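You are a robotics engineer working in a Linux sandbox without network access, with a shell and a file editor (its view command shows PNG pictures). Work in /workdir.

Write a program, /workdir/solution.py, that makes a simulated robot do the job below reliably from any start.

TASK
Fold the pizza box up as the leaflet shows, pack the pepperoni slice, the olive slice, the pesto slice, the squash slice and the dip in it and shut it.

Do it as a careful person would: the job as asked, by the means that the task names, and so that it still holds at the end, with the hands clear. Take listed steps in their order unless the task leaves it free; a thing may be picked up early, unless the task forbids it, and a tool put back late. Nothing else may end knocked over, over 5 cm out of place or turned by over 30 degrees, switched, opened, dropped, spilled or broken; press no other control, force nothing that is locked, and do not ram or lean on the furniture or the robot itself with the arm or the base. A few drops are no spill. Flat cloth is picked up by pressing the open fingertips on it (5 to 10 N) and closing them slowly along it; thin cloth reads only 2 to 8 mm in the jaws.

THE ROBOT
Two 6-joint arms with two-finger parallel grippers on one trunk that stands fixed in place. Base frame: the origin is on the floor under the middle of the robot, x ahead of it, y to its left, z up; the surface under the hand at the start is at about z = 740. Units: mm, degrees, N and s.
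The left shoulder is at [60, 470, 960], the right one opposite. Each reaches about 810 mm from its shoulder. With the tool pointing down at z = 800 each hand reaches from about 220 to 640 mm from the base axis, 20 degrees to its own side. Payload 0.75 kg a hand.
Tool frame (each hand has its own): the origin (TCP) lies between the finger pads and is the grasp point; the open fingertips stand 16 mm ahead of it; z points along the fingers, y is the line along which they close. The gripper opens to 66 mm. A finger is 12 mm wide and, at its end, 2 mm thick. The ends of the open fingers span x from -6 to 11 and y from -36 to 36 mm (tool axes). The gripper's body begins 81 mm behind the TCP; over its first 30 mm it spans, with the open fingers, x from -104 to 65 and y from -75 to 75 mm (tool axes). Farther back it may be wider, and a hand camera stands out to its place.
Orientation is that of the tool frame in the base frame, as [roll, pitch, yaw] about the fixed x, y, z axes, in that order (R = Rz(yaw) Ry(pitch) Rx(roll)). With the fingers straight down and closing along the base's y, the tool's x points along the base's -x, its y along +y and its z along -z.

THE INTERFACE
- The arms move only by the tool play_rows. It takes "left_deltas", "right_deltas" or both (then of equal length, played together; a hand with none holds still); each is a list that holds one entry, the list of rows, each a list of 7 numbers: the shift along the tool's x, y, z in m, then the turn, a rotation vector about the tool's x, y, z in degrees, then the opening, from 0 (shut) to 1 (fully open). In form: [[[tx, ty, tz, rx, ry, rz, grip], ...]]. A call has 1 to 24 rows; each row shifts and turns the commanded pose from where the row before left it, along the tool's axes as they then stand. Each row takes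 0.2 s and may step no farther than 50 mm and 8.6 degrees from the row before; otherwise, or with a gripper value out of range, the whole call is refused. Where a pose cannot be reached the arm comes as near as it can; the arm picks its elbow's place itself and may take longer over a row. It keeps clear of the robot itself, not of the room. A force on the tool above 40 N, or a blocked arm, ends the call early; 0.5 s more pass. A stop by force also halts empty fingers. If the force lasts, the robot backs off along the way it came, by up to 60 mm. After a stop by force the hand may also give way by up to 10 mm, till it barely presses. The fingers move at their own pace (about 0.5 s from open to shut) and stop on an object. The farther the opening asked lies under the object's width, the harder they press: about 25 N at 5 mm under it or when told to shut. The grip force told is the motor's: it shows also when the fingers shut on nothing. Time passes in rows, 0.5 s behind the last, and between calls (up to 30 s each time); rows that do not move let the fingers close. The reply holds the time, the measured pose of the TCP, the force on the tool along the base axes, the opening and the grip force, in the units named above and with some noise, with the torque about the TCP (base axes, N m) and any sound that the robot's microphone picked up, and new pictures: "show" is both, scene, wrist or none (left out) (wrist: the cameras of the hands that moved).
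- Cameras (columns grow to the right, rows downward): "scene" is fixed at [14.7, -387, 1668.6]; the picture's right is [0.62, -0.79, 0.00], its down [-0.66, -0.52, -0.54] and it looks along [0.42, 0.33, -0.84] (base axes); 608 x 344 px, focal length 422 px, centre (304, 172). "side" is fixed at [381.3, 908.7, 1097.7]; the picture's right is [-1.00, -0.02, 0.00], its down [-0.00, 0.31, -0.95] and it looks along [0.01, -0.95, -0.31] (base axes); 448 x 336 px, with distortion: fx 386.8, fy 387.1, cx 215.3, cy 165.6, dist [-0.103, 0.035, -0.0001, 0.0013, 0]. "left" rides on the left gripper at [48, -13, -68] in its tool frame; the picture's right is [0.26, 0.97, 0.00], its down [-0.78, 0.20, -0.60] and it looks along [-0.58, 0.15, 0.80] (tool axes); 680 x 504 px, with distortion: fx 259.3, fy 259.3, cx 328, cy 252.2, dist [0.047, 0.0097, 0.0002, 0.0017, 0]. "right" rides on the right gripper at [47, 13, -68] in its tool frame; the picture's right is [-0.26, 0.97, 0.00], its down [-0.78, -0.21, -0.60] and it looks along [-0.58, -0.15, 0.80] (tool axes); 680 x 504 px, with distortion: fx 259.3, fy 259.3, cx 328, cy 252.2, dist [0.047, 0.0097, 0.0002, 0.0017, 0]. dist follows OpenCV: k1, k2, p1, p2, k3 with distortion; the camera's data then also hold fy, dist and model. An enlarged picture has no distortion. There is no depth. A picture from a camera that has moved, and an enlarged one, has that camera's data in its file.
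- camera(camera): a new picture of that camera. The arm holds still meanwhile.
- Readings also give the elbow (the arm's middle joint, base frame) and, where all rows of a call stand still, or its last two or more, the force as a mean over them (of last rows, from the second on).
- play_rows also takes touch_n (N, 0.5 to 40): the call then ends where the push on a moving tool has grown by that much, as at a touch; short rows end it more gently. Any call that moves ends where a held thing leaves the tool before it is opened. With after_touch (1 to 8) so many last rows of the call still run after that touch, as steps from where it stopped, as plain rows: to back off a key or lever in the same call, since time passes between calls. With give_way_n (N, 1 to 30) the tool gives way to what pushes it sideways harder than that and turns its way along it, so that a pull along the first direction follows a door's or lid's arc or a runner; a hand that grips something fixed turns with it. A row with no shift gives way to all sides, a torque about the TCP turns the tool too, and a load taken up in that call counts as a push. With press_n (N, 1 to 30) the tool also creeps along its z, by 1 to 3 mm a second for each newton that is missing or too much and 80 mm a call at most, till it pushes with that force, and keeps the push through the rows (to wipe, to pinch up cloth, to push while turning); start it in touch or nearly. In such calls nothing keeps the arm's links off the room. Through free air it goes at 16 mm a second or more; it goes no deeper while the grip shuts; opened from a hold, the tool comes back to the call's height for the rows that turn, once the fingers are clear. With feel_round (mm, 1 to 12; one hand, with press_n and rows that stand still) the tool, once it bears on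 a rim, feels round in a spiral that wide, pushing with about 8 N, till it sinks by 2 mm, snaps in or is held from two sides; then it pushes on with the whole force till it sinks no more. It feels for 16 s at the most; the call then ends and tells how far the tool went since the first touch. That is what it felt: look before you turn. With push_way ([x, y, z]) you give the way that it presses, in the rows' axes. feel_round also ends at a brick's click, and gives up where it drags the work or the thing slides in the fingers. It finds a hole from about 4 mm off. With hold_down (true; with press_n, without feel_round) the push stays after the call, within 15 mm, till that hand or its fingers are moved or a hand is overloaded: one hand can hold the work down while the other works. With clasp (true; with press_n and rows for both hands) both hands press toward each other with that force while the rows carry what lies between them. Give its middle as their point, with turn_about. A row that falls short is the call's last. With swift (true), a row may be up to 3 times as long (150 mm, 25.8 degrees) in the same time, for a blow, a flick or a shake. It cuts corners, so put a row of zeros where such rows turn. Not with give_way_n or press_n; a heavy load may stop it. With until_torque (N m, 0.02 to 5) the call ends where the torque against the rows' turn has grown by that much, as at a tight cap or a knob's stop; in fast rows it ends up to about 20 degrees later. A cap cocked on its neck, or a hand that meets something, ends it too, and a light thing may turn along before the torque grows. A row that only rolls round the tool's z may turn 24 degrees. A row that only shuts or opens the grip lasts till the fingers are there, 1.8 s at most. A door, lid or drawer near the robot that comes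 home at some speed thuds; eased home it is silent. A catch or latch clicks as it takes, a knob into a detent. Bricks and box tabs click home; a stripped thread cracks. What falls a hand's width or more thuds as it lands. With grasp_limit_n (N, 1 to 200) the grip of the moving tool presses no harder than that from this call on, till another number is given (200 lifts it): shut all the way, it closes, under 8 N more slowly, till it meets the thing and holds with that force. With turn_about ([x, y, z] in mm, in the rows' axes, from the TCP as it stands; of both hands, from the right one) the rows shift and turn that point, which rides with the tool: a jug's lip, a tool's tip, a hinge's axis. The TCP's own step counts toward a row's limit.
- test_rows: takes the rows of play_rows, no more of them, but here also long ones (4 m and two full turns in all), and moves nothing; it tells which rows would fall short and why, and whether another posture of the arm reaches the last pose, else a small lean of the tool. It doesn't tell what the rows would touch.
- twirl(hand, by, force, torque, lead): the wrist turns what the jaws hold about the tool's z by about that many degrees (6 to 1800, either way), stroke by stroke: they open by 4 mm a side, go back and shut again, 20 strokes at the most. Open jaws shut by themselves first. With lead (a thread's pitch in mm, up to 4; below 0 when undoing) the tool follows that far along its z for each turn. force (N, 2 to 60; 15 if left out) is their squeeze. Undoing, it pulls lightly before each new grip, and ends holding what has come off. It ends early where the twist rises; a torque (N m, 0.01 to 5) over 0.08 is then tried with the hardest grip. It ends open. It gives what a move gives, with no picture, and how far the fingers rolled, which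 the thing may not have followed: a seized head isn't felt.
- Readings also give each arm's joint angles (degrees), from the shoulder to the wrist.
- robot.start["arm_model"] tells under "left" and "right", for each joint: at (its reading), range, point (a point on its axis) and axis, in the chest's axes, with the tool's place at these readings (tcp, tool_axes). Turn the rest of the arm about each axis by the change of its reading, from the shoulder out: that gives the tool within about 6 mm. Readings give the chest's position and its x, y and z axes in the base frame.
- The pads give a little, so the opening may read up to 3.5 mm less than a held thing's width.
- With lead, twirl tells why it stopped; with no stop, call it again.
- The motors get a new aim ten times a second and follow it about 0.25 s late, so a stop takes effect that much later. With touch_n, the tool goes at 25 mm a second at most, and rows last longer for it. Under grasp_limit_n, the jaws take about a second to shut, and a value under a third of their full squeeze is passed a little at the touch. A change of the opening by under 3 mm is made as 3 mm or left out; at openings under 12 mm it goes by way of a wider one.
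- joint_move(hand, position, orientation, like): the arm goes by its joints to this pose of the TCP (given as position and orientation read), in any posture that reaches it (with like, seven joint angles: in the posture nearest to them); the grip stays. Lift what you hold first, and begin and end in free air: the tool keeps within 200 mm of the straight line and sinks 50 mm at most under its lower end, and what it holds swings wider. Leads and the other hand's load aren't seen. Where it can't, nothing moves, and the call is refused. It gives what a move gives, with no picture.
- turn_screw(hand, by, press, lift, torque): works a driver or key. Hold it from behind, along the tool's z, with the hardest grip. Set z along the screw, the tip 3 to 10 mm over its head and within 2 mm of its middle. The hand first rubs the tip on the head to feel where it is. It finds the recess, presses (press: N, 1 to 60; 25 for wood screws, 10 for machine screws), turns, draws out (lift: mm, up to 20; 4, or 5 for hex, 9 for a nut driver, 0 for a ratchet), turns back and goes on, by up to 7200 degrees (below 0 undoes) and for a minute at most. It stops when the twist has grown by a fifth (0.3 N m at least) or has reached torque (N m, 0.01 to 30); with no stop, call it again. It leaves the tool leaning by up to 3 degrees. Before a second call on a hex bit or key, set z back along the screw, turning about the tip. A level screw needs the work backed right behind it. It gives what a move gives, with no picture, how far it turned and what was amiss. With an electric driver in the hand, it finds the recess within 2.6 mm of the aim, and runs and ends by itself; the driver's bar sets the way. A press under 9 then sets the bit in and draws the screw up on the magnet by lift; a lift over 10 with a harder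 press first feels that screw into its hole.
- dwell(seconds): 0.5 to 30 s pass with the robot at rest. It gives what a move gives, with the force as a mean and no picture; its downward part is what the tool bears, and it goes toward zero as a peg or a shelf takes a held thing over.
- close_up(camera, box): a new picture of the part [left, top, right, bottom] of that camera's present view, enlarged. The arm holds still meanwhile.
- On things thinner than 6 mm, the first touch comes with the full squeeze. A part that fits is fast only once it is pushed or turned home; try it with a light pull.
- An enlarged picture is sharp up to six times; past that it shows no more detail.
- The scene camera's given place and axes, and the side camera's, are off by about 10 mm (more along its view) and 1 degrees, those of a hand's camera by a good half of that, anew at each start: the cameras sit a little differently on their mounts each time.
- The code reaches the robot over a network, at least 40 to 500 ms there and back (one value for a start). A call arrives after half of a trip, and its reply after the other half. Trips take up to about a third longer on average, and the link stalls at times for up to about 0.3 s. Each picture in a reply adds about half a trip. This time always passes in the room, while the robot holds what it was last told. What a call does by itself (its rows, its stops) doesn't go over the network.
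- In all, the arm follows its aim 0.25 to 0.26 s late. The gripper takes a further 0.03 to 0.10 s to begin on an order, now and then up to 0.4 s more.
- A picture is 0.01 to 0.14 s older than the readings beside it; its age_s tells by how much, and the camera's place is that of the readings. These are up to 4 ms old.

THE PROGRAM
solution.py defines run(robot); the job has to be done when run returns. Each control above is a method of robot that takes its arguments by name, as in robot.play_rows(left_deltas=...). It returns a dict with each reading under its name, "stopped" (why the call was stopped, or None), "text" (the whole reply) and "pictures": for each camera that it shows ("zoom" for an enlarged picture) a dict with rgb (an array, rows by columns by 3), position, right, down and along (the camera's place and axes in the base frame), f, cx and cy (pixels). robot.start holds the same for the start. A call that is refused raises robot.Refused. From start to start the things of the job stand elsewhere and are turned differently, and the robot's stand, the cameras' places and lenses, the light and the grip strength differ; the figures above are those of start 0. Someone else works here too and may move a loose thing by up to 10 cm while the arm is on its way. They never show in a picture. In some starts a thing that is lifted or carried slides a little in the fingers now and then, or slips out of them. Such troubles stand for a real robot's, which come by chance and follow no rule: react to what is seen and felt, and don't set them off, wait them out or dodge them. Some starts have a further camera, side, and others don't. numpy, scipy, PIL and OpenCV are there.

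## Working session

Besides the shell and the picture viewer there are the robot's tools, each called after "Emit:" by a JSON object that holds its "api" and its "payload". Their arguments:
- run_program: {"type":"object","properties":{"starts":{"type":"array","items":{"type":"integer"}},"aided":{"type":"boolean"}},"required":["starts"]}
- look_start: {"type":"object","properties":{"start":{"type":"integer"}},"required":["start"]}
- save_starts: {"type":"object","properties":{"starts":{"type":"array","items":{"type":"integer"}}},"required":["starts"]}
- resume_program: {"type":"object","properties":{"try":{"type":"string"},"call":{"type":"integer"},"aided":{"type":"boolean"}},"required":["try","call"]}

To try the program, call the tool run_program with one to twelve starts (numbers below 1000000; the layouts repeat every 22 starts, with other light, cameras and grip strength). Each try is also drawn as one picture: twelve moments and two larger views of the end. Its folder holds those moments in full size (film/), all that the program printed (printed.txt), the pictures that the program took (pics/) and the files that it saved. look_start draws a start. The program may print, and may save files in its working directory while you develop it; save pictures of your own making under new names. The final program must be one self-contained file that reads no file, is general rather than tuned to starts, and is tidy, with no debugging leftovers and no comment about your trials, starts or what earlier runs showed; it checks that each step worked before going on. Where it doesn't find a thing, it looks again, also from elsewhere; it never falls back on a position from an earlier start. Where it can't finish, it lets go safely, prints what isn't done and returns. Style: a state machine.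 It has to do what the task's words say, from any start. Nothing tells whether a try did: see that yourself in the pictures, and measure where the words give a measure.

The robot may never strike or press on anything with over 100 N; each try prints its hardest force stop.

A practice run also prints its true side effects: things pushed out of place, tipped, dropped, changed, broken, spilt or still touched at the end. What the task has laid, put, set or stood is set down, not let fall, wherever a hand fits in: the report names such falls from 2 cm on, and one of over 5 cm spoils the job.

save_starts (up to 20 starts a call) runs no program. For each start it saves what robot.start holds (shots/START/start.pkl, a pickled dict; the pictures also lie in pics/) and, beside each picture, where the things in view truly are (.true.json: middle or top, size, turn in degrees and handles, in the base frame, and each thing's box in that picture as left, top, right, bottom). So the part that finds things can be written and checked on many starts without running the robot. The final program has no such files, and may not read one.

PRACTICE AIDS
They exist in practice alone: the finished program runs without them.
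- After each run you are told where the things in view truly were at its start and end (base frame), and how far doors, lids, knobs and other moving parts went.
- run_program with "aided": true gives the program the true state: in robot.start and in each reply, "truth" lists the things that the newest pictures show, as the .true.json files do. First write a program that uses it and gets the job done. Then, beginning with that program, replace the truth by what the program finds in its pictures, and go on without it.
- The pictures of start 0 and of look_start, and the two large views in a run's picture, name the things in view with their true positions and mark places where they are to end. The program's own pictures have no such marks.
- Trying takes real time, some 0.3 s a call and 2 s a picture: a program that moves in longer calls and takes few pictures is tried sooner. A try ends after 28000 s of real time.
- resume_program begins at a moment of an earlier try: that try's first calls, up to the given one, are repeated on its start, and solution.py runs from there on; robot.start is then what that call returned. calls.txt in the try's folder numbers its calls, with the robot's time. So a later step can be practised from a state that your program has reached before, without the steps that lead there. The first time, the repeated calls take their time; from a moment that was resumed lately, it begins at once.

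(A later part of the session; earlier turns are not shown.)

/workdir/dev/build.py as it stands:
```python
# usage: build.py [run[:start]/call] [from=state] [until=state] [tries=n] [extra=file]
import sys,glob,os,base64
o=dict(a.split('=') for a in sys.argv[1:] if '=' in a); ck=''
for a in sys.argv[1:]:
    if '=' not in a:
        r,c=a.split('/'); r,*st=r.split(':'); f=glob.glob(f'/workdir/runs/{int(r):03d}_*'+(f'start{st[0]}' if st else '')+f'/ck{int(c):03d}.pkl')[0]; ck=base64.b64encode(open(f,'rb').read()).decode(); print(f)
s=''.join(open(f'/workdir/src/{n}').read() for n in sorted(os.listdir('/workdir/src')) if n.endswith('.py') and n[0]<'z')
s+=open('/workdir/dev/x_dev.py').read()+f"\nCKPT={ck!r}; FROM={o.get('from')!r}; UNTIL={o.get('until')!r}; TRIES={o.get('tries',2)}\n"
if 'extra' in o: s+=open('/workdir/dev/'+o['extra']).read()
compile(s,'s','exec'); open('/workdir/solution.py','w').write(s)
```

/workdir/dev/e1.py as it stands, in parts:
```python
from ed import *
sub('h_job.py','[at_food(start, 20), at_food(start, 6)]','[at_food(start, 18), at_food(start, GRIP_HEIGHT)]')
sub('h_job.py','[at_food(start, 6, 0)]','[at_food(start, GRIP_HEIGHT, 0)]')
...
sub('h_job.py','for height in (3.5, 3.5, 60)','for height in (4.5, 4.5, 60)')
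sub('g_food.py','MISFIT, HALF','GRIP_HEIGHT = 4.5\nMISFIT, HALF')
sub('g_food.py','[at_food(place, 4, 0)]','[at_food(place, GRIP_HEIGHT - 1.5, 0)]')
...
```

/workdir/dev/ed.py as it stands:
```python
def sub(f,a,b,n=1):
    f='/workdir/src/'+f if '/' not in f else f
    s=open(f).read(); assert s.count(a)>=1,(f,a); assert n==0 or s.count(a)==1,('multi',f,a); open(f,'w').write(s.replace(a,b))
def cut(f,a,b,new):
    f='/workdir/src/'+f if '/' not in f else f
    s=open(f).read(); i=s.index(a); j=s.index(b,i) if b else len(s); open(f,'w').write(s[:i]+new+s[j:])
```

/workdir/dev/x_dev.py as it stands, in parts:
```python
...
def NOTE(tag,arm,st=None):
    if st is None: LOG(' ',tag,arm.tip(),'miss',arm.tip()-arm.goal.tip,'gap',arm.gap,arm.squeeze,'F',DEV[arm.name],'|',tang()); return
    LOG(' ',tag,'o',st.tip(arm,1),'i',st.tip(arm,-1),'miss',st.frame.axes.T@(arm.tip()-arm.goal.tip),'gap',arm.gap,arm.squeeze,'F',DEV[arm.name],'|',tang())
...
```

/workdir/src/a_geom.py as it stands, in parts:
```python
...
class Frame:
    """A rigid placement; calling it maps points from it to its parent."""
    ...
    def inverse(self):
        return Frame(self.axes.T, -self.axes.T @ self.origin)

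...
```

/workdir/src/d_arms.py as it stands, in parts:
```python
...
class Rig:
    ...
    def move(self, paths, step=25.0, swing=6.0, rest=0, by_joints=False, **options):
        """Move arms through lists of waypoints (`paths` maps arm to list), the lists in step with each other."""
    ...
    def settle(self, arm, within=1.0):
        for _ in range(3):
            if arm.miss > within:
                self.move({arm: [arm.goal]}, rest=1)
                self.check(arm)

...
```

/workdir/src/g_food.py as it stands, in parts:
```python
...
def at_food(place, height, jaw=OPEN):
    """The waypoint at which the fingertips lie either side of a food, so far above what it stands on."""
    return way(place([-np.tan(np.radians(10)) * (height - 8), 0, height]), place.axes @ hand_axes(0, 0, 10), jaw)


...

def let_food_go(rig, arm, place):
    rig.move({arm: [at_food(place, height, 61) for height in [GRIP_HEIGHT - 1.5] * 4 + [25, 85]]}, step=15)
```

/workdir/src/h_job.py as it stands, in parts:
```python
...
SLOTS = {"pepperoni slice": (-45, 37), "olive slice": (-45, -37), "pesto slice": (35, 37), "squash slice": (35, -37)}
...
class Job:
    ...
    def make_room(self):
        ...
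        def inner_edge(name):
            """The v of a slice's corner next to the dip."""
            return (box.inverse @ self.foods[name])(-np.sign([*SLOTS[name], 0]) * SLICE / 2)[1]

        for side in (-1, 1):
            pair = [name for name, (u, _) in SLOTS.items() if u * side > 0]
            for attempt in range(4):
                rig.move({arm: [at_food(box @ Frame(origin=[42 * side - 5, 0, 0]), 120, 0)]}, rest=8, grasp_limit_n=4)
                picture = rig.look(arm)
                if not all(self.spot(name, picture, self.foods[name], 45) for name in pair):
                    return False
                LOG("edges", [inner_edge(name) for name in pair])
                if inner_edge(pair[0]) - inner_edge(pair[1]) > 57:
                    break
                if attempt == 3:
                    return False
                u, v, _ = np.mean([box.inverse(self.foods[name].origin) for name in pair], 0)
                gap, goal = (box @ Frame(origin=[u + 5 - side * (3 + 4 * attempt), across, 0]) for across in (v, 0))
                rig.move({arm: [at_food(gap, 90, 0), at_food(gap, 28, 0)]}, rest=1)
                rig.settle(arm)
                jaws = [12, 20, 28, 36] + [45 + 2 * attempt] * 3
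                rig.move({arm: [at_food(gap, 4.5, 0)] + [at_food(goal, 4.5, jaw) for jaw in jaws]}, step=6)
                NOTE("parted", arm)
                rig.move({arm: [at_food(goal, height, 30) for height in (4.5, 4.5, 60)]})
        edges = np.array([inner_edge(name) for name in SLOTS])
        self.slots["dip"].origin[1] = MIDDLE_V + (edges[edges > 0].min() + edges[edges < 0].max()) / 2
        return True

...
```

```bash
cd /workdir; cat src/d_arms.py
```

```text
# ---------------------------------------------------------------- the arms

STIFFNESS = np.radians([43.0, 265.0, 227.0, 78.0, 37.0, 10.4])  # N m per degree
SAG = np.array([0.0, -0.92, -0.57, 0.0, 0.05, 0.0])  # degrees to aim past a joint's goal for its load
FRICTION = np.array([0.06, 0.7, 0.44, 0.2, 0.25, 0.3])  # degrees by which a moving joint trails
MOVING_JOINTS = [0, 1, 3, 4, 5, 6]
Way = namedtuple("Way", "tip axes jaw load contact")


def way(point, axes, gap=OPEN, finger=0, load=(0, 0, 0), jaw=None):
    """A waypoint: one fingertip (+1, -1; 0 is their middle) is at `point` and pushes with `load`."""
    point = np.array(point, float)
    return Way(point - finger * gap / 2 * axes[:, 1], axes, gap if jaw is None else jaw, np.array(load, float), point)


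def between(a, b, share):
    mixed = [x + (y - x) * share for x, y in zip(a, b)]
    mixed[1] = a.axes @ turn(turn_of(a.axes.T @ b.axes) * share)
    return Way(*mixed)


def raised(target, height):
    """The waypoint without load, at this height or its own if that is greater."""
    return way([*target.tip[:2], max(target.tip[2], height)], target.axes, target.jaw)


def tcp_of(target):
    return Frame(target.axes, target.tip - target.axes @ TCP_TO_TIP)


def read_frame(reply, hand):
    axes = Rotation.from_euler("xyz", reply[hand + "_orientation"], degrees=True).as_matrix()
    return Frame(axes, reply[hand + "_position"])


class Arm:
    """One arm, with the offsets of its joints, and aims that allow for their friction and give."""

    def __init__(self, name, start):
        self.name, self.side = name, -1.0 if name == "left" else 1.0
        model = start["arm_model"][name]
        self.shoulder = np.array(start["chest position"]) + model["point"][1]
        self.limits = np.array(model["range"])[MOVING_JOINTS].T + [[1], [-1]]
        self.offsets, self.sense, self.lever = np.zeros(6), np.zeros(6), np.ones(6)
        self.lag = np.stack([SAG, FRICTION], 1)
        self.doubt = [np.diag([0.2**2, (0.4 * friction)**2]) for friction in FRICTION]
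        self.mount = self.given_mount = read_frame(start, name).inverse @ Picture(start["pictures"][name]).frame
        self.command = read_frame(start, name)
        self.read(start)
        self.stay()

    def stay(self):
        """Plan on from where the hand now is."""
        self.wanted, self.goal = self.joints, way(self.tip(), self.tcp.axes, self.gap)

    def read(self, reply):
        told = np.array(reply[self.name + "_joint angles"])[MOVING_JOINTS]
        self.joints = joints_for(self.shoulder, self.side, read_frame(reply, self.name), told)
        self.gap, self.squeeze = reply[self.name + "_gripper_width"], reply[self.name + "_grip_force"]

    def chain(self, joints):
        return chain(self.shoulder, self.side, joints)

    @property
    def tcp(self):
        return self.chain(self.joints + self.offsets)[0]

    def tip(self, finger=0):
        return self.tcp(TCP_TO_TIP + [0, finger * self.gap / 2, 0])

    def solve(self, target):
        joints = joints_for(self.shoulder, self.side, tcp_of(target), self.wanted + self.offsets)
        return np.clip(joints - self.offsets, *self.limits)

    def way_at(self, joints, jaw):
        tcp = self.chain(joints + self.offsets)[0]
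        return way(tcp(TCP_TO_TIP), tcp.axes, jaw)

    def aim(self, target):
        """The pose to command so that the hand gets to this waypoint."""
        joints = self.solve(target)
        _, points, ways = self.chain(joints + self.offsets)
        torque, before = ((np.cross(w.contact - points, w.load) * ways).sum(1) / 1000 for w in (target, self.goal))
        moving = np.abs(joints - self.wanted).max() > 0.02
        self.sense = np.clip(self.sense + (joints - self.wanted if moving else (torque - before) / STIFFNESS) / 0.25, -1, 1)
        self.wanted, self.goal = joints, target
        self.lever[1] = norm((points[3] - self.shoulder)[:2]) / 400
        lag = self.lever * (self.lag[:, 0] + self.lag[:, 1] * self.sense)
        return self.chain(np.clip(joints + lag + torque / STIFFNESS, *self.limits))[0]

    def learn(self):
        """Refine each joint's sag and friction from where the arm came to rest in free air."""
        error = self.wanted - self.joints
        for k in np.flatnonzero(np.abs(self.sense) == 1):
            effect, doubt = self.lever[k] * np.array([1, self.sense[k]]), self.doubt[k] + np.diag([0.1**2, 0])
            gain = doubt @ effect / (effect @ doubt @ effect + 0.1**2)
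            self.lag[k] += gain * np.clip(error[k], -1, 1)
            self.doubt[k] = doubt - np.outer(gain, effect @ doubt)
        self.sense = np.where(np.abs(error) > 0.06, np.sign(error), self.sense)

    @property
    def miss(self):
        return norm(self.tip() - self.goal.tip)

    def row(self, pose, jaw):
        step = self.command.inverse @ pose
        self.command = pose
        return [round(float(x), 9) for x in (*step.origin / 1000, *turn_of(step.axes), np.clip(jaw / OPEN, 0, 1))]


class Rig:
    """Both arms and the cameras."""

    def __init__(self, robot):
        self.robot = robot
        self.left, self.right = Arm("left", robot.start), Arm("right", robot.start)
        self.arms = {"left": self.left, "right": self.right}
        self.gains = {name: white_balance(Picture(robot.start["pictures"][name])) for name in ("scene", *self.arms)}

    def take(self, reply):
        for arm in self.arms.values():
            arm.read(reply)
        return reply

    def move(self, paths, step=25.0, swing=6.0, rest=0, by_joints=False, **options):
        """Move arms through lists of waypoints (`paths` maps arm to list), the lists in step with each other."""
        poses = {arm: [(arm.command, arm.goal.jaw)] for arm in paths}
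        for k in range(max(map(len, paths.values()))):
            legs = {arm: (arm.goal, path[min(k, len(path) - 1)], arm.wanted) for arm, path in paths.items()}
            count = max(max(norm(b.tip - a.tip) / step, norm(turn_of(a.axes.T @ b.axes)) / swing, norm(b.load - a.load) / 5,
                            np.abs(arm.solve(b) - joints).max() / 8 * by_joints, 1) for arm, (a, b, joints) in legs.items())
            count = int(np.ceil(count - 1e-6))
            for arm, (a, b, joints) in legs.items():
                end = arm.solve(b)
                for share in np.arange(1, count + 1) / count:
                    target = between(a, b, share)
                    if by_joints and share < 1:
                        target = arm.way_at(joints + (end - joints) * share, target.jaw)
                    poses[arm].append((arm.aim(target), target.jaw))
        return self.play(poses, rest, options)

    def play(self, poses, rest, options):
        """Send each arm's list of (pose, jaw) as rows of a permitted size."""
        rows = {arm: [] for arm in poses}
        for k in range(1, len(next(iter(poses.values())))):
            steps = {arm: path[k - 1][0].inverse @ path[k][0] for arm, path in poses.items()}
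            count = int(max(max(norm(s.origin) / 48, norm(turn_of(s.axes)) / 8.4) for s in steps.values())) + 1
            for arm, s in steps.items():
                rows[arm] += [(poses[arm][k - 1][0] @ Frame(turn(turn_of(s.axes) * share), s.origin * share), poses[arm][k][1])
                              for share in np.arange(1, count + 1) / count]
        rows = {arm: path + path[-1:] * rest for arm, path in rows.items()}
        for k in range(0, len(next(iter(rows.values()))), 24):
            deltas = {arm.name + "_deltas": [[arm.row(*row) for row in path[k:k + 24]]] for arm, path in rows.items()}
            reply = self.take(self.robot.play_rows(**deltas, **options))
            if reply["stopped"] or "out of reach" in reply["text"]:
                for arm in rows:
                    arm.command = read_frame(reply, arm.name) if reply["stopped"] else arm.command
                    arm.stay()
                raise Trouble(f"a move was cut short: {reply['stopped'] or 'out of reach'}")
        return reply

    def wait(self, seconds):
        self.take(self.robot.dwell(seconds=seconds))

    def jump(self, arm, target):
        """Go to a waypoint in free air by a move that also sets the commanded pose anew."""
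        arm.wanted, arm.sense = arm.solve(target), np.zeros(6)
        arm.command = arm.aim(target)
        angles = Rotation.from_matrix(arm.command.axes).as_euler("xyz", degrees=True)
        self.take(self.robot.joint_move(hand=arm.name, position=arm.command.origin.tolist(), orientation=angles.tolist(),
                                        like=np.insert(arm.wanted, 2, 0).tolist()))

    def withdraw(self):
        """Let go with both hands, draw them back along their fingers and lift them."""
        for _ in range(3):
            paths = {}
            for arm in self.arms.values():
                arm.stay()
                axes, jaw = arm.goal.axes, min(OPEN, arm.gap + 20 * (arm.squeeze > 2))
                back = way(arm.tip() - 50 * axes[:, 2] * (arm.tip()[2] < TABLE_Z + 180), axes, jaw)
                paths[arm] = [arm.goal] + [way(arm.tip(), axes, jaw)] * 3 + [back, raised(back, TABLE_Z + 150)]
            with suppress(Trouble):
                self.move(paths, step=15, rest=1)
                break
        for arm in self.arms.values():
            self.jump(arm, arm.goal)

    def travel(self, targets, height=100.0):
        """Take hands (`targets` maps arm to waypoint) up to a clear height, across and down."""
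        top = TABLE_Z + height
        paths = {arm: [raised(arm.goal, top), raised(target, top), target] for arm, target in targets.items()
                 if not all(map(np.allclose, target, arm.goal))}
        if paths:
            self.move(paths, step=40, swing=8, rest=1, by_joints=True)
            self.check(*paths)

    def check(self, *arms):
        for arm in arms:
            if arm.miss > 25:
                raise Trouble(f"the {arm.name} hand did not get to its place")
            arm.learn()

    def settle(self, arm, within=1.0):
        for _ in range(3):
            if arm.miss > within:
                self.move({arm: [arm.goal]}, rest=1)
                self.check(arm)

    def picture(self, camera, frame=None):
        return Picture(self.robot.camera(camera=camera)["pictures"][camera], frame, self.gains[camera])

    def look(self, arm):
        picture = self.picture(arm.name, arm.tcp @ arm.mount)
        picture.block_fingers(arm.mount, arm.gap)
        return picture
```

```bash
cd /workdir; cat src/f_fold.py
```

```text
# ----------------------------------------------------------------- folding

OUTER, INNER_FINGER = 1, -1
HOLD_N, PINCH_N, SLIDE_N = 18.0, 16.0, 10.0
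TABLE_FRICTION = 0.42
KEPT_SHARE, SPRING = 0.6, 14.0  # a crease keeps this share of its fold beyond so many degrees
CREASE_STIFFNESS = 2.0  # N mm per degree, of a crease as long as the box


class Stance:
    """How a hand stands to a crease: x points out along the flat flap, y along the crease, z up."""

    def __init__(self, box, point, outward, facing, pitch=0.0):
        self.frame = box @ Frame(rot_z(outward), [*point, 0])
        facing = wrap(facing - outward)
        self.axes, self.outer = hand_axes(facing, facing + 180, pitch), -np.sign(facing)
        self.corner = 5 * abs(sin(pitch))

    def at(self, finger, x, z, roll=0.0, gap=OPEN, load=(0, 0, 0), y=0.0, jaw=None):
        """A waypoint for the outer or inner fingertip; a positive roll leans the hand outward."""
        return way(self.frame([x, y, z + self.corner]), self.frame.axes @ rot_y(roll) @ self.axes, gap,
                   finger * self.outer, self.frame.axes @ load, jaw)

    def tip(self, arm, finger):
        return self.frame.inverse(arm.tip(finger * self.outer)) - [0, 0, self.corner]


def away(arm):
    """The facing that turns a hand's bulky side away from the other hand."""
    return -90.0 * arm.side


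def slide(rig, start, end, front):
    """Move the box between two places, the left fingertips pressed on its lid and the right ones at v = `front`."""
    back = max(((0, 255, 0), (70, 255, 0), (70, 170, 0)), key=lambda spot: min(start(spot)[0], 320))
    spots = {rig.left: np.array(back, float), rig.right: np.array([0, front, 0.0])}
    feet = np.vstack([spot + block_corners((180, 140, 0))[::2] for spot in spots.values()])
    middle = feet.mean(0)

    def at(arm, box, height=0.0, load=(0, 0, 0)):
        return way(box(spots[arm] + UP * (CARD / 2 + 2 + height)), hand_axes(away(arm), 70 * arm.side, 25), 3, load=load)

    def pulls(a, b):
        """Each hand's share of the table's friction on the way from one place to the next."""
        ways = b(feet) - a(feet)
        friction = TABLE_FRICTION * SLIDE_N / 4 * ways / (np.linalg.norm(ways, axis=1)[:, None] + 0.05)
        torque = np.cross(a(feet) - a(middle), friction).sum(0)
        levers = {arm: a(spot) - a(middle) for arm, spot in spots.items()}
        return {arm: (friction.sum(0) + np.cross(torque, lever) / (lever @ lever)) / 2 for arm, lever in levers.items()}

    rig.travel({arm: at(arm, start, 60) for arm in spots})
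    rig.move({arm: [at(arm, start, 6), at(arm, start), at(arm, start, load=-SLIDE_N * UP)] for arm in spots}, step=15)
    places = [corrected(start, [0, 0, share * wrap(end.yaw - start.yaw), *share * (end.origin - start.origin)])
              for share in np.linspace(0, 1, 6)]
    loads = [pulls(a, b) for a, b in zip(places, places[1:])]
    rig.move({arm: [at(arm, place, load=load[arm] - SLIDE_N * UP) for place, load in zip(places, loads[:1] + loads)]
              for arm in spots}, step=10, rest=2)
    NOTE("slid", rig.left); NOTE("slid", rig.right)
    left, right = (arm.tip() for arm in spots)
    was, now = (np.degrees(np.arctan2(y, x)) for x, y, _ in (spots[rig.left] - spots[rig.right], left - right))
    axes = rot_z(now - was)
    rig.move({arm: [way(arm.tip() + UP * height, arm.goal.axes, 3) for height in (0, 30)] for arm in spots})
    return Frame(axes, [*((left + right) / 2 - axes @ middle)[:2], FLOOR_Z])


def pinch_up(rig, arm, stance, width, angle, squeeze):
    """Lift a flat flap by its edge, against the other fingertip pressed down behind the crease.

    The outer fingertip starts on the table; the hand rolls its weight onto the inner one while it closes.
    An edge that lies on the table slips early, so it is first lifted a little and eased down again:
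    it then hovers, and the second pinch gets under it.
    """
    table, down, span = -CARD / 2, np.array([0, 0, -1.0]), min(OPEN, width + 16)
    rig.travel({arm: stance.at(OUTER, width + 5, 15, 4, span)}, 0)
    rig.settle(arm)
    for folds in ((3, 6, 8, 6, 3, 1, 0, -1), range(4, angle + 1, 4)):
        path = [stance.at(OUTER, width + out, table, 3.5, span, force * down)
                for out, force in ((3.5, 0), (3.5, 4), (-1, 4), (-1, PINCH_N))]
        for k in range(1, 8):
            roll, jaw = 3.5 - 0.55 * k, span - 2.4 * k
            gap = max(jaw, span - 8)
            path.append(stance.at(OUTER, width - 2, max(table, CARD / 2 - gap * sin(roll)), roll, gap, PINCH_N * down, jaw=jaw))
        rig.move({arm: path}, step=6, rest=1, grasp_limit_n=10)
        NOTE("scan", arm, stance)
        pivot, gap = stance.tip(arm, INNER_FINGER)[0], arm.gap
        if arm.squeeze > 3:
            path = []
            for fold in folds:
                x, z = gap - width + width * cos(fold), width * sin(fold)
                roll = -np.degrees(np.arctan2(z, x))
                path.append(stance.at(INNER_FINGER, pivot, CARD / 2, roll, np.hypot(x, z), PINCH_N * down, jaw=gap - 12))
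            rig.move({arm: path}, grasp_limit_n=squeeze)
            NOTE("pinch%d" % squeeze, arm, stance)
        rig.move({arm: [stance.at(INNER_FINGER, pivot, CARD / 2, roll, gap, jaw=arm.goal.jaw),
                        stance.at(INNER_FINGER, pivot, 4, roll, span), stance.at(INNER_FINGER, pivot, 5, roll, span)]})
    rig.move({arm: [stance.at(INNER_FINGER, pivot, 35, roll / 2)]}, step=15, swing=8)


def push_arc(stance, width, roll, fold, loaded=True):
    """The waypoint at which the outer finger holds a flap at this angle."""
    face, radius = 82.0 - roll, width - 16
    along, normal = np.array([cos(fold), 0, sin(fold)]), np.array([-sin(fold), 0, cos(fold)])
    if fold < face:
        under = min((width * sin(fold) + CARD / 2) / sin(face), 4 + 12 * fold / face)
        tip, radius = width * along - under * np.array([cos(face), 0, sin(face)]), width
    else:
        tip = radius * along - CARD / 2 * normal
    load = CREASE_STIFFNESS * (0.4 * fold + 8) / radius * normal - 3 * max(0, 1 - fold / face) * along
    return stance.at(OUTER, tip[0], tip[2], roll, load=load * loaded)


def push_over(rig, arm, stance, width, roll, start, deepest, linger=0):
    """Get a fingertip under a raised flap and fold it over; returns how far it went."""
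    first = push_arc(stance, width, roll, start, loaded=False)
    x, _, z = stance.frame.inverse(first.contact) - [0, 0, stance.corner]
    on_table = np.array([0, 0, -3.0 * (z < 1)])
    outside = max(x, width * cos(start) - (width * sin(start) - z) * sin(roll)) + 10
    rig.move({arm: [stance.at(OUTER, outside, z + 30, roll)]}, step=30, swing=8)
    path = [stance.at(OUTER, outside, z, roll, load=on_table), stance.at(OUTER, x + 2, z, roll, load=on_table)]
    path += [push_arc(stance, width, roll, fold) for fold in np.linspace(start, deepest, int((deepest - start) / 8) + 2)]
    rig.move({arm: path}, step=8, rest=1)
    if linger:
        rig.wait(linger)
    x, _, z = stance.tip(arm, OUTER)
    reached = np.degrees(np.arctan2(z, x)) + np.degrees(CARD / 2 / np.hypot(x, z))
    NOTE("over %.0f" % reached, arm, stance)
    path = [push_arc(stance, width, roll, fold, fold > 100) for fold in np.linspace(deepest, 80, 5)[1:]]
    rig.move({arm: path + [stance.at(OUTER, 20, width, roll), stance.at(OUTER, 25, width + 20, roll)]})
    return reached


def ear_point(end, fold, radius, off):
    """A point beside an ear, and the ear's outer normal; `end` is the sign of y toward which it sticks out."""
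    along, normal = np.array([-sin(fold), end * cos(fold), 0]), np.array([cos(fold), end * sin(fold), 0])
    return radius * along + off * normal, normal


def start_ear(rig, arm, stance, end, start):
    """Push an ear round with the outer fingertip, low down so that its wall stays upright."""
    def at(fold, clear=0.0, z=8.0):
        (x, y, _), normal = ear_point(end, fold, 42, clear + 1 + 5 * sin(fold))
        return stance.at(OUTER, x, z, 12, load=-normal * (clear == 0) * (0.4 * fold + 8) / 42, y=y)

    path = [at(start, 28, 65), at(start, 10)] + [at(fold) for fold in np.linspace(start, 115, 9)[1:]]
    rig.move({arm: path}, step=12)
    NOTE("ear1", arm, stance)
    rig.move({arm: [at(80, 1), at(50, 8), at(45, 8, 65)]}, step=20)


def wrap_ear(rig, arm, stance, end, start, linger):
    """Sweep the inner finger round a half-folded ear, then squeeze the ear against its wall."""
    radius, height = 38.0, 22.0

    def at(fold, clear=0.0, z=height):
        (x, y, _), normal = ear_point(end, fold, radius, clear + np.interp(fold, [100, 165], [11, 1]))
        gap = np.clip(8 - x, 30 if fold < 100 else 16, OPEN)
        return stance.at(INNER_FINGER, x, z, 0, gap, -normal * (clear == 0) * (0.4 * fold + 8) / radius, y)

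    path = [at(start, 10, 70), at(start, 10)] + [at(fold) for fold in np.linspace(start, 150, 7)[1:]]
    rig.move({arm: path[:4]}, step=12)
    rig.move({arm: path[4:]}, step=8)
    NOTE("ear2", arm, stance)
    rig.move({arm: [stance.at(OUTER, CARD / 2, height, 0, 15, y=-end * radius)]}, step=12, rest=5 * linger, grasp_limit_n=12)
    NOTE("ear", arm, stance)
    rig.move({arm: [at(135), at(110, 0.1), at(85, 2), at(75, 4), at(75, 4, 70)]}, step=15)


def raise_front(rig, arm, stance):
    """Wedge the outer finger under the inner wall's raised edge and stand the front wall up."""
    roll = 35
    rig.move({arm: [stance.at(OUTER, 116, 25, roll), stance.at(OUTER, 116, 8, roll)]}, step=30, swing=8, rest=1)
    rig.settle(arm)
    rig.move({arm: [stance.at(OUTER, 114, 1.5, roll), stance.at(OUTER, 98, 1.5, roll)]}, step=6)
    NOTE("wedge", arm, stance)
    path = [stance.at(OUTER, 85, 4, roll, load=(-1, 0, 0)), stance.at(OUTER, 50, 7, roll, load=(-1, 0, 1))]
    for fold in np.arange(20, 93, 12):
        normal = np.array([-sin(fold), 0, cos(fold)])
        path.append(stance.at(OUTER, 38 * cos(fold) + 1, 38 * sin(fold), np.interp(fold, [20, 92], [roll, 15]),
                              load=CREASE_STIFFNESS * (0.4 * fold + 8) / 38 * normal))
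    rig.move({arm: path}, step=8, rest=2)
    NOTE("front", arm, stance)
    rig.move({arm: [stance.at(OUTER, 25, 30, 25), stance.at(OUTER, 50, 30, 30), stance.at(OUTER, 85, 70, 20),
                    stance.at(OUTER, 90, 115, 20)]})


def brace_wall(rig, arm, stance, force):
    """Press one fingertip on the floor and draw a side wall upright with the other."""
    roll, load = -6.5, (0, 0, -force)
    rig.travel({arm: stance.at(INNER_FINGER, -47, 62, roll)}, 85)
    rig.move({arm: [stance.at(INNER_FINGER, -49, 25, roll), stance.at(INNER_FINGER, -54, 5, roll),
                    stance.at(INNER_FINGER, -54, CARD / 2, roll), stance.at(INNER_FINGER, -54, CARD / 2, roll, load=load)]}, step=15)
    rig.move({arm: [stance.at(INNER_FINGER, -54, CARD / 2, roll, 55, load, jaw=46)]}, rest=4, grasp_limit_n=5)
    NOTE("brace", arm, stance)


def unbrace_wall(rig, arm, stance):
    rig.move({arm: [stance.at(INNER_FINGER, -54, CARD / 2, -6.5, 55), stance.at(INNER_FINGER, -54, 4, -6.5),
                    stance.at(INNER_FINGER, -49, 20, -3), stance.at(INNER_FINGER, -47, 70, 0)]})


def crease_moment(fold):
    """What a crease as long as the box takes at this angle when it is first folded, in N mm."""
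    return np.interp(fold, [0, 15, 40, 90], [0, 150, 150, 90])


def roll_inner_wall(rig, arm, stance, start):
    """Push the inner wall over the top and down with the inner finger, and squeeze it against the front wall."""
    def at(front, top, inner, radius, roll):
        angles = np.cumsum([front, top, inner])
        normal = np.array([-sin(angles[2]), 0, cos(angles[2])])
        x, _, z = [50.5, 5.8, radius] @ np.stack([cos(angles), 0 * angles, sin(angles)], 1) - normal
        x += 2 * np.clip((200 - angles[2]) / 40, 0, 1)
        gap = np.clip((8 - x) / cos(roll), 14, OPEN) if inner > 25 else OPEN
        moment = crease_moment(inner) if inner > 25 else 20 if top < 10 else crease_moment(top) * radius / (radius + 5)
        return stance.at(INNER_FINGER, x, z, roll, gap, normal * moment / radius)

    stages = ((90, 8, 10, 16, 20), (92, 20, 18, 16, 20), (92, 40, 20, 16, 20), (92, 60, 20, 17, 20),
              (92, 80, 22, 18, 20), (91, 98, 24, 19, 18),
              (90, 98, 35, 20, 15), (90, 98, 48, 21, 12), (90, 95, 60, 22, 8), (90, 92, 75, 23, 4))
    outside = 50.5 * cos(start[0]) + 57 * cos(sum(start)) + 16
    path = [stance.at(INNER_FINGER, outside, z, 20) for z in (110, 66)] + [at(*stage) for stage in stages]
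    for target in path:
        rig.move({arm: [target]}, step=10)
    NOTE("wrap", arm, stance)
    rig.move({arm: [double_wall(stance, 0)]}, rest=8, grasp_limit_n=20)
    NOTE("home", arm, stance)


def double_wall(stance, jaw, roll=0.0):
    """The waypoint at which the fingers lie either side of the doubled front wall."""
    return stance.at(0, -2.9, 26, roll, max(jaw, 7), jaw=jaw)


def square_wall(rig, arm, stance):
    """Push a side wall upright, so that it settles as steeply as its crease allows."""
    rig.travel({arm: stance.at(OUTER, 24, 62, 0, 60)}, 80)
    rig.move({arm: [stance.at(OUTER, 22, 30, 0, 60), stance.at(OUTER, -1.5, 30, 0, 60, (-1.5, 0, 0))]}, step=15)
    NOTE("square", arm, stance)
    rig.move({arm: [stance.at(OUTER, 18, 30, 0, 60), stance.at(OUTER, 18, 70, 0, 60)]}, step=10)


WALL_HEIGHT, LID_LENGTH = 50.8, 183.0


def lift_lid(rig, arm, stance, flap):
    """Take the lid by its flap and lift it so far that the back crease keeps it off the table."""
    def at(lift, jaw, radius=22.0):
        lean, reach = min(lift + flap, 120), WALL_HEIGHT + LID_LENGTH
        return stance.at(0, reach * cos(lift) + radius * cos(lean), reach * sin(lift) + radius * sin(lean), 90 - lean, jaw)

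    rig.travel({arm: at(0, 36, 70)}, 85)
    rig.move({arm: [at(0, 36)]}, step=15)
    rig.move({arm: [at(0, 0)]}, rest=5, grasp_limit_n=12)
    NOTE("gripped", arm, stance)
    rig.move({arm: [at(lift, 0) for lift in range(5, 56, 5)]})
    rig.wait(8)
    NOTE("lifted", arm, stance)
    rig.move({arm: [at(lift, 0) for lift in (48, 40, 32, 24, 18)] + [at(18, 36)] * 3 + [at(18, 36, 70)]})


def behind_lid(stance, wall, lid, radius, off=0.0, force=0.0):
    """The waypoint at which the shut fingertips bear on the lid's outer face, `radius` from the lid's crease."""
    along, normal = np.array([cos(wall + lid), 0, sin(wall + lid)]), np.array([-sin(wall + lid), 0, cos(wall + lid)])
    x, _, z = WALL_HEIGHT * np.array([cos(wall), 0, sin(wall)]) + radius * along - (CARD / 2 + 2 + off) * normal
    return stance.at(0, x, z, 45, 3, force * normal)


def stand_lid_up(rig, arm, stance, wall):
    """Get the shut fingertips under the lid's far end, and push it up till the back wall stands against the ears."""
    outside, under = behind_lid(stance, wall, 0, 225, 12), behind_lid(stance, wall, 0, 158, 22)
    rig.travel({arm: raised(outside, TABLE_Z + 15)}, 135)
    rig.move({arm: [raised(target, TABLE_Z + 8) for target in (outside, under)]}, step=15)
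    NOTE("under", arm, stance)
    rig.move({arm: [behind_lid(stance, angle, 0, 158, force=0.8) for angle in np.linspace(wall, 90, 13)]
              + [behind_lid(stance, 90, 7, 155, force=0.8)]}, rest=5)
    NOTE("upright", arm, stance)


def let_lid_down(rig, arm, stance):
    rig.move({arm: [behind_lid(stance, wall, 0, 158) for wall in range(84, 19, -8)] + [behind_lid(stance, 20, 0, 230, 10)]})


def on_lid(stance, lid, force=1.0):
    """The waypoint at which the shut fingertips hold the lid at this angle to the upright back wall."""
    return behind_lid(stance, 90, lid, np.interp(lid, [7, 65], [155, 130]), force=force)


def on_front_wall(box, lean, height=0.0, force=0.0, v=-91.0):
    """The waypoint at which the open fingertips stand on the front wall, the hand leaning to the front."""
    axes = box.axes @ hand_axes(-90, 90, lean)
    return way(box([0, v, WALL_HEIGHT + CARD / 2 + height]) + 5 * axes[:, 0], axes, load=-force * UP)
```

```bash
cd /workdir/dev; python3 - <<'E'
from ed import *
cut('h_job.py','''                if inner_edge(pair[0]) - inner_edge(pair[1]) > 57:''','''        edges = np.array([inner_edge(name) for name in SLOTS])''','''                if inner_edge(pair[0]) - inner_edge(pair[1]) > 56:
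                    break
                if attempt == 3:
                    return False
                u, v, _ = np.mean([box.inverse(self.foods[name].origin) for name in pair], 0)
                gap, goal = (box @ Frame(origin=[u + 5 - side * (3 + 4 * attempt), across, 0]) for across in (v, 2))
                part_foods(rig, arm, gap, goal, 45 + attempt)
''')
sub('g_food.py','''def let_food_go(''','''def part_foods(rig, arm, gap, goal, width):
    """Lower the shut fingers into the gap between two foods and open them about `goal`."""
    rig.move({arm: [at_food(gap, 90, 0), at_food(gap, 28, 0)]}, rest=1)
    rig.settle(arm)
    rig.move({arm: [at_food(gap, 7, 0)] + [at_food(goal, 7, jaw) for jaw in (12, 20, 28)]}, step=6, rest=1)
    rig.settle(arm)
    rig.move({arm: [at_food(goal, 7, jaw) for jaw in (36, width)]}, rest=2)
    NOTE("parted", arm)
    rig.move({arm: [at_food(goal, height, 30) for height in (7, 7, 60)]})


def let_food_go(''')
E
cat ed.py; sed -n '/def make_room/,/def shut_lid/p' ../src/h_job.py; python3 build.py 65:42/442
```

```text
def sub(f,a,b,n=1):
    f='/workdir/src/'+f if '/' not in f else f
    s=open(f).read(); assert s.count(a)>=1,(f,a); assert n==0 or s.count(a)==1,('multi',f,a); open(f,'w').write(s.replace(a,b))
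def cut(f,a,b,new):
    f='/workdir/src/'+f if '/' not in f else f
    s=open(f).read(); i=s.index(a); j=s.index(b,i) if b else len(s); open(f,'w').write(s[:i]+new+s[j:])
    def make_room(self):
        """Open the shut fingers between each pair of slices, which parts them and leaves room for the dip."""
        rig, arm = self.rig, self.right
        rig.travel({arm: at_food(self.place @ LOOKOUT, 100)}, 90)
        box = self.see(arm, {}) @ Frame(origin=[0, MIDDLE_V, CARD / 2])

        def inner_edge(name):
            """The v of a slice's corner next to the dip."""
            return (box.inverse @ self.foods[name])(-np.sign([*SLOTS[name], 0]) * SLICE / 2)[1]

        for side in (-1, 1):
            pair = [name for name, (u, _) in SLOTS.items() if u * side > 0]
            for attempt in range(4):
                rig.move({arm: [at_food(box @ Frame(origin=[42 * side - 5, 0, 0]), 120, 0)]}, rest=8, grasp_limit_n=4)
                picture = rig.look(arm)
                if not all(self.spot(name, picture, self.foods[name], 45) for name in pair):
                    return False
                LOG("edges", [inner_edge(name) for name in pair])
                if inner_edge(pair[0]) - inner_edge(pair[1]) > 56:
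                    break
                if attempt == 3:
                    return False
                u, v, _ = np.mean([box.inverse(self.foods[name].origin) for name in pair], 0)
                gap, goal = (box @ Frame(origin=[u + 5 - side * (3 + 4 * attempt), across, 0]) for across in (v, 2))
                part_foods(rig, arm, gap, goal, 45 + attempt)
        edges = np.array([inner_edge(name) for name in SLOTS])
        self.slots["dip"].origin[1] = MIDDLE_V + (edges[edges > 0].min() + edges[edges < 0].max()) / 2
        return True

    def shut_lid(self):
/workdir/runs/065_start42/ck442.pkl
```

Emit:
{"api": "resume_program", "payload": {"try": "065_start42", "call": 442, "aided": true}}

```text
start 42: the program ran to its end; ended at 1052 s after 77 calls; force stops 0; side effects: none; picture: runs/066_start42/film.png
truly, at the start (base frame, mm): pizza box middle [430.0, 21.0, 741.0], turned 14.0 degrees; pepperoni slice middle [294.0, -280.0, 759.0], turned -95.0 degrees; pizza box inside top [429.0, 23.0, 742.0], turned 14.0 degrees; olive slice middle [290.0, -370.0, 759.0], turned -94.0 degrees; pesto slice middle [402.0, -285.0, 759.0], turned -90.0 degrees; squash slice middle [397.0, -375.0, 759.0], turned -94.0 degrees; dip middle [501.0, -334.0, 760.0], turned -93.0 degrees; pizza box left side middle [316.0, -6.0, 741.0], turned to 0.0 degrees (shut 90.0, open 0.0); pizza box left back ear middle [288.0, 111.0, 741.0], turned to 0.0 degrees (shut 90.0, open 0.0); pizza box left front ear middle [345.0, -125.0, 741.0], turned to -0.0 degrees (shut 90.0, open 0.0); pizza box back wall middle [401.0, 139.0, 741.0], turned to -0.0 degrees (shut 90.0, open 0.0); pizza box front wall middle [458.0, -96.0, 741.0], turned to -0.0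 degrees (shut 90.0, open 0.0); pizza box wall top middle [465.0, -124.0, 741.0], turned to -0.0 degrees (shut 90.0, open 0.0); serving board middle [397.0, -330.0, 745.0], turned -93.0 degrees; pizza box inner wall middle [471.0, -150.0, 741.0], turned to 0.0 degrees (shut 90.0, open 0.0); pizza box left lid wing middle [269.0, 230.0, 741.0], turned to 0.0 degrees (shut 90.0, open 0.0)
truly, at the end (base frame, mm): pizza box middle [411.0, -83.0, 741.0], turned 3.0 degrees; pepperoni slice middle [364.0, -27.0, 751.0], turned -86.0 degrees; pizza box inside top [411.0, -82.0, 742.0], turned 3.0 degrees; olive slice middle [372.0, -137.0, 751.0], turned -86.0 degrees; pesto slice middle [451.0, -18.0, 751.0], turned -89.0 degrees; squash slice middle [453.0, -131.0, 751.0], turned -83.0 degrees; dip middle [410.0, -83.0, 753.0], turned 180.0 degrees; serving board middle [397.0, -330.0, 745.0], turned -93.0 degrees; pizza box wall top middle [417.0, -176.0, 792.0], turned to 93.9 degrees (shut 90.0, open 0.0); pizza box left front ear middle [355.0, -180.0, 767.0], turned to 89.6 degrees (shut 90.0, open 0.0); pizza box front wall middle [417.0, -179.0, 767.0], turned to 89.5 degrees (shut 90.0, open 0.0); pizza box inner wall middle [416.0, -173.0, 767.0], turned to 85.2 degrees (shut 90.0, open 0.0); pizza box lid flap middle [416.0, -169.0, 764.0], turned to 85.5 degrees (shut 90.0, open 0.0); pizza box right front ear middle [479.0, -173.0, 767.0], turned to 89.6 degrees (shut 90.0, open 0.0); pizza box left side middle [320.0, -89.0, 767.0], turned to 89.6 degrees (shut 90.0, open 0.0); pizza box left lid wing middle [324.0, -85.0, 768.0], turned to 89.9 degrees (shut 90.0, open 0.0)
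truly, parts that move: pizza box left side turns from 90 (shut) to 0 (open) degrees: 0 at the start, 0 to 138.1 on the way, 89.6 at the end; pizza box left back ear turns from 90 (shut) to 0 (open) degrees: 0 at the start, -4.5 to 167.8 on the way, 89.5 at the end; pizza box left front ear turns from 90 (shut) to 0 (open) degrees: -0 at the start, -4.6 to 166.6 on the way, 89.6 at the end; pizza box back wall turns from 90 (shut) to 0 (open) degrees: -0 at the start, -1.2 to 87.7 on the way, 87.7 at the end; pizza box front wall turns from 90 (shut) to 0 (open) degrees: -0 at the start, -0.1 to 90.7 on the way, 89.5 at the end; pizza box wall top turns from 90 (shut) to 0 (open) degrees: -0 at the start, -0.1 to 94 on the way, 93.9 at the end; pizza box inner wall turns from 90 (shut) to 0 (open) degrees: 0 at the start, 0 to 109.2 on the way, 85.2 at the end; pizza box left lid wing turns from 90 (shut) to 0 (open) degrees: 0 at the start, 0 to 172 on the way, 89.9 at the end
calls 519 wt=93.9 iw=85.2 fw=89.5 ffe=89.6 fs=89.6 nfe=89.6 ns=89.6 lf=85.5 fbe=89.5 nbe=89.5 bw=87.7 ng=89.9 lid=94.3 fg=91.6
```

```bash
cd /workdir; cat src/a_geom.py src/b_pic.py
```

```text
"""Fold a pizza box from its flat blank, pack four slices and a dip, and shut it.

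Lengths are in mm, angles in degrees, forces in N.  The box frame has its origin
in the middle of the box's floor, u across the box, v toward the lid and z up.
"""
from collections import namedtuple
from contextlib import suppress
from itertools import product

import cv2
import numpy as np
from scipy.optimize import least_squares
from scipy.spatial.transform import Rotation

TABLE_Z = 740.0
UP = np.array([0.0, 0.0, 1.0])


class Trouble(Exception):
    """A step cannot be completed."""


# ---------------------------------------------------------------- geometry

def sin(a):
    return np.sin(np.radians(a))


def cos(a):
    return np.cos(np.radians(a))


def norm(v):
    return float(np.linalg.norm(v))


def wrap(a, period=360.0):
    return (a + period / 2) % period - period / 2


def turn(vector):
    return cv2.Rodrigues(np.radians(np.asarray(vector, float)))[0]


def turn_of(matrix):
    return Rotation.from_matrix(matrix).as_rotvec(degrees=True)


def rot_x(a):
    return turn([a, 0, 0])


def rot_y(a):
    return turn([0, a, 0])


def rot_z(a):
    return turn([0, 0, a])


def grid(half_x, half_y, cell):
    """Level points about the origin, x along the columns and y down the rows."""
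    xs, ys = (np.arange(-int(half / cell), int(half / cell) + 1) * cell for half in (half_x, half_y))
    return np.stack(np.broadcast_arrays(xs[None], ys[:, None], 0.0), -1)


def block_corners(size):
    """The corners of a block that stands on the origin."""
    return np.array(list(product((-0.5, 0.5), (-0.5, 0.5), (0, 1)))) * size


class Frame:
    """A rigid placement; calling it maps points from it to its parent."""

    def __init__(self, axes=np.eye(3), origin=(0, 0, 0)):
        self.axes, self.origin = np.array(axes, float), np.array(origin, float)

    def __call__(self, points):
        return np.asarray(points, float) @ self.axes.T + self.origin

    def __matmul__(self, other):
        return Frame(self.axes @ other.axes, self(other.origin))

    @property
    def inverse(self):
        return Frame(self.axes.T, -self.axes.T @ self.origin)

    @property
    def yaw(self):
        return np.degrees(np.arctan2(self.axes[1, 0], self.axes[0, 0]))


# -------------------------------------------------------------- kinematics

UPPER_ARM = np.array([60.0, 0.0, 300.0])
FOREARM = 300.0
WRIST_TO_TCP = 199.7
TCP_TO_TIP = np.array([2.4, 0.0, 16.0])
OPEN = 66.0
FLANGE_TO_TOOL = rot_y(90)


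def chain(shoulder, side, q):
    """The TCP frame, and a point and the direction of each joint's axis."""
    waist = rot_z(side * q[0])
    elbow = shoulder + waist @ rot_y(q[1]) @ UPPER_ARM
    forearm = waist @ rot_y(q[1] + q[2] - 90)
    wrist = elbow + forearm[:, 0] * FOREARM
    rolled = forearm @ rot_x(side * q[3])
    axes = rolled @ rot_y(q[4]) @ rot_x(side * q[5]) @ FLANGE_TO_TOOL
    points = np.array([shoulder, shoulder, elbow, wrist, wrist, wrist])
    ways = np.array([side * UP, waist[:, 1], waist[:, 1], side * forearm[:, 0], rolled[:, 1], side * axes[:, 2]])
    return Frame(axes, wrist + axes[:, 2] * WRIST_TO_TCP), points, ways


def joints_for(shoulder, side, tcp, like):
    """The joint angles nearest to `like` that give this TCP frame."""
    wrist = tcp([0, 0, -WRIST_TO_TCP]) - shoulder
    upper, kink = norm(UPPER_ARM), np.degrees(np.arctan2(UPPER_ARM[0], UPPER_ARM[2]))
    waist = np.degrees(np.arctan2(wrist[1], wrist[0]))
    bend = np.degrees(np.arccos(np.clip((wrist @ wrist - upper**2 - FOREARM**2) / (2 * upper * FOREARM), -1, 1)))
    lean = np.degrees(np.arctan2(norm(wrist[:2]), wrist[2])
                      - np.arctan2(FOREARM * sin(bend), upper + FOREARM * cos(bend)))
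    m = (rot_z(waist) @ rot_y(lean + bend - 90)).T @ tcp.axes @ FLANGE_TO_TOOL.T
    roll, pitch, spin = np.degrees([np.arctan2(m[1, 0], -m[2, 0]), np.arccos(np.clip(m[0, 0], -1, 1)),
                                    np.arctan2(m[0, 1], m[0, 2])])
    arm = [side * waist, lean - kink, bend + kink]
    options = (np.array(arm + [side * roll, pitch, side * spin]),
               np.array(arm + [wrap(side * roll + 180), -pitch, wrap(side * spin + 180)]))
    return min(options, key=lambda q: np.abs(q - like)[3:5].sum())


def hand_axes(facing, toward=0.0, tilt=0.0):
    """Fingers down and the camera looking to azimuth `facing`, then tilted to point to azimuth `toward`."""
    return turn(np.array([sin(toward), -cos(toward), 0]) * tilt) @ rot_z(facing) @ np.diag([-1.0, 1.0, -1.0])


# ---------------------------------------------------------------- pictures

class Picture:
    """A camera's picture; `frame` places the camera (x right, y down, z ahead)."""

    def __init__(self, data, frame=None, gains=1):
        self.rgb = cv2.GaussianBlur(np.asarray(data["rgb"], np.float32), (0, 0), 0.7) * np.float32(gains)
        self.size = np.array(self.rgb.shape[1::-1])
        self.focal = np.array([data["f"], data.get("fy") or data["f"]])
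        self.centre = np.array([data["cx"], data["cy"]]) - 0.5
        self.dist = np.zeros(5) if data.get("dist") is None else np.array(data["dist"], float)
        u, _, v = np.linalg.svd(np.array([data["right"], data["down"], data["along"]], float).T)
        self.frame = frame or Frame(u @ v, data["position"])
        self.blocked = np.zeros(self.rgb.shape[:2], np.uint8)

    def block_fingers(self, mount, gap):
        """Mark where the camera's own hand hides the view."""
        for finger in (-1, 1):
            solid = [[x + slope_x * back, finger * (gap / 2 + y + slope_y * back), 17 - back]
                     for back in range(0, 70, 10) for x, slope_x in ((-4, -0.34), (9, 0.21))
                     for y, slope_y in ((-1, 0.09), (3, 0.41))]
            self.block(mount.inverse(solid))

    def block(self, points):
        """Leave out what a convex solid covers; its points are given in the camera's frame."""
        pixels = np.round(self.project(points[points[:, 2] > 10])).astype(np.int32)
        if len(pixels) > 2:
            cv2.fillConvexPoly(self.blocked, cv2.convexHull(pixels), 1)

    def project(self, points):
        """Pixels of points given in the camera's frame."""
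        k1, k2, p1, p2, k3 = self.dist
        depth = np.maximum(points[..., 2], 1.0)
        x, y = np.clip(points[..., 0] / depth, -9, 9), np.clip(points[..., 1] / depth, -9, 9)
        r2 = np.minimum(x * x + y * y, 4.0)
        gain = 1 + r2 * (k1 + r2 * (k2 + r2 * k3))
        bent = [x * gain + 2 * p1 * x * y + p2 * (r2 + 2 * x * x), y * gain + p1 * (r2 + 2 * y * y) + 2 * p2 * x * y]
        return np.stack(bent, -1) * self.focal + self.centre

    def pixels(self, points):
        return self.project(self.frame.inverse(points))

    def shows(self, pixels, margin=4):
        inside = np.all((pixels > margin) & (pixels < self.size - 1 - margin), -1)
        index = np.where(inside[..., None], pixels, 0).astype(int)
        return inside & (self.blocked[index[..., 1], index[..., 0]] == 0)

    def colours(self, pixels):
        return sample(self.rgb, pixels)


def sample(image, pixels):
    pixels = pixels.astype(np.float32)
    return cv2.remap(image, pixels[..., 0], pixels[..., 1], cv2.INTER_LINEAR, borderMode=cv2.BORDER_CONSTANT)


def warmth(colours):
    """Positive on card, negative on the table, near zero on the robot."""
    return (colours[..., 0] - colours[..., 2]) / (colours.sum(-1) + 30)


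def white_balance(picture):
    """The gains for red, green and blue that give the table, the bluest thing in view, its proper tint."""
    ahead = picture.frame.inverse(grid(190, 450, 5) + [420, 0, TABLE_Z])
    pixels = picture.project(ahead)
    colours = picture.colours(pixels)[picture.shows(pixels) & (ahead[..., 2] > 50)]
    colours = colours[colours.mean(1) > 50]
    table = np.median(colours[warmth(colours) <= np.percentile(warmth(colours), 15)], 0)
    return np.array([0.87, 1.0, 1.15]) * table[1] / table


def strongest(score, offsets, spread):
    """Per row: the sub-pixel offset of the best score, favouring small offsets, and that score."""
    k = np.clip(np.argmax(score * np.exp(-0.5 * (offsets / spread)**2), 1), 1, len(offsets) - 2)
    a, b, c = (score[np.arange(len(k)), k + i] for i in (-1, 0, 1))
    return offsets[k] + (offsets[1] - offsets[0]) * np.clip(0.5 * (a - c) / (a - 2 * b + c - 1e-6), -1, 1), b


def robust_step(residual, x, spread, noise):
    """One Gauss-Newton step with a zero-mean prior; returns the new x and its information matrix."""
    r = residual(x)
    jacobian = np.stack([(residual(x + 0.01 * e) - r) / 0.01 for e in np.eye(len(x))], 1)
    weight = 1 / (1 + (r / (2 * noise))**2) / (3 * noise**2)
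    prior = np.diag(1 / np.asarray(spread, float)**2)
    information = jacobian.T @ (jacobian * weight[:, None]) + prior
    return x - np.linalg.solve(information, jacobian.T @ (weight * r) + prior @ x), information


def fingertip_edges():
    """Points on the open fingertips' outline, and its direction there, in the TCP frame."""
    back = np.arange(2.0, 27.0, 2.0)[:, None]
    edges = (([7.37, 35.0, 16.0], [0.21, 0.41, -1.0], back, 1), ([-2.5, 33.0, 16.0], [1.0, 0.0, 0.0], back[:8] / 2, 1),
             ([-2.5, 33.0, 16.0], [-0.34, 0.09, -1.0], back, -1))
    points, ways = [], []
    for finger in (-1, 1):
        for start, way, lengths, sense in edges:
            points.append((start + lengths * way) * [1, finger, 1])
            ways.append(np.ones_like(lengths) * way * [1, finger, 1] * sense * finger)
    return np.vstack(points), np.vstack(ways)


def fit_mount(pictures, mount):
    """Correct a hand camera's mount by its own open fingertips; returns the correction and its information."""
    points, ways = fingertip_edges()
    picture = pictures[0]
    not_finger = np.mean([np.abs(p.rgb[..., 0] - p.rgb[..., 2]) + p.rgb.mean(-1) / 2 for p in pictures], 0)

    def outline(x, where=points):
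        return picture.project(corrected(mount, x).inverse(where))

    def refine(x):
        for reach in (12, 8, 5, 3, 2):
            along = outline(x, points + 0.1 * ways) - outline(x)
            normal = along[:, ::-1] * [1, -1] / np.linalg.norm(along, axis=1)[:, None]
            offsets = np.arange(-reach - 2, reach + 2.1, 0.5)
            profile = sample(not_finger, outline(x)[:, None] + offsets[:, None] * normal[:, None])
            offset, strength = strongest(profile[:, 4:] - profile[:, :-4], offsets[2:-2], reach)
            edge = outline(x) + offset[:, None] * normal
            for _ in range(3):
                x, information = robust_step(lambda y: ((outline(y) - edge) * normal).sum(1)[strength > 4],
                                             x, [0.5] * 3 + [5] * 3, max(0.3, reach / 6))
        return strength[np.abs(offset) < 0.7].sum(), x, information

    starts = [np.array([0, 0, 0, dx, dy, 0.0]) for dx in (-8, 0, 8) for dy in (-7, 0, 7)]
    return max(map(refine, starts), key=lambda fit: fit[0])[1:]


def corrected(frame, x):
    """The frame turned about its own origin by x[:3] and shifted by x[3:], both in its parent's axes."""
    return Frame(turn(x[:3]) @ frame.axes, frame.origin + x[3:6])
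```

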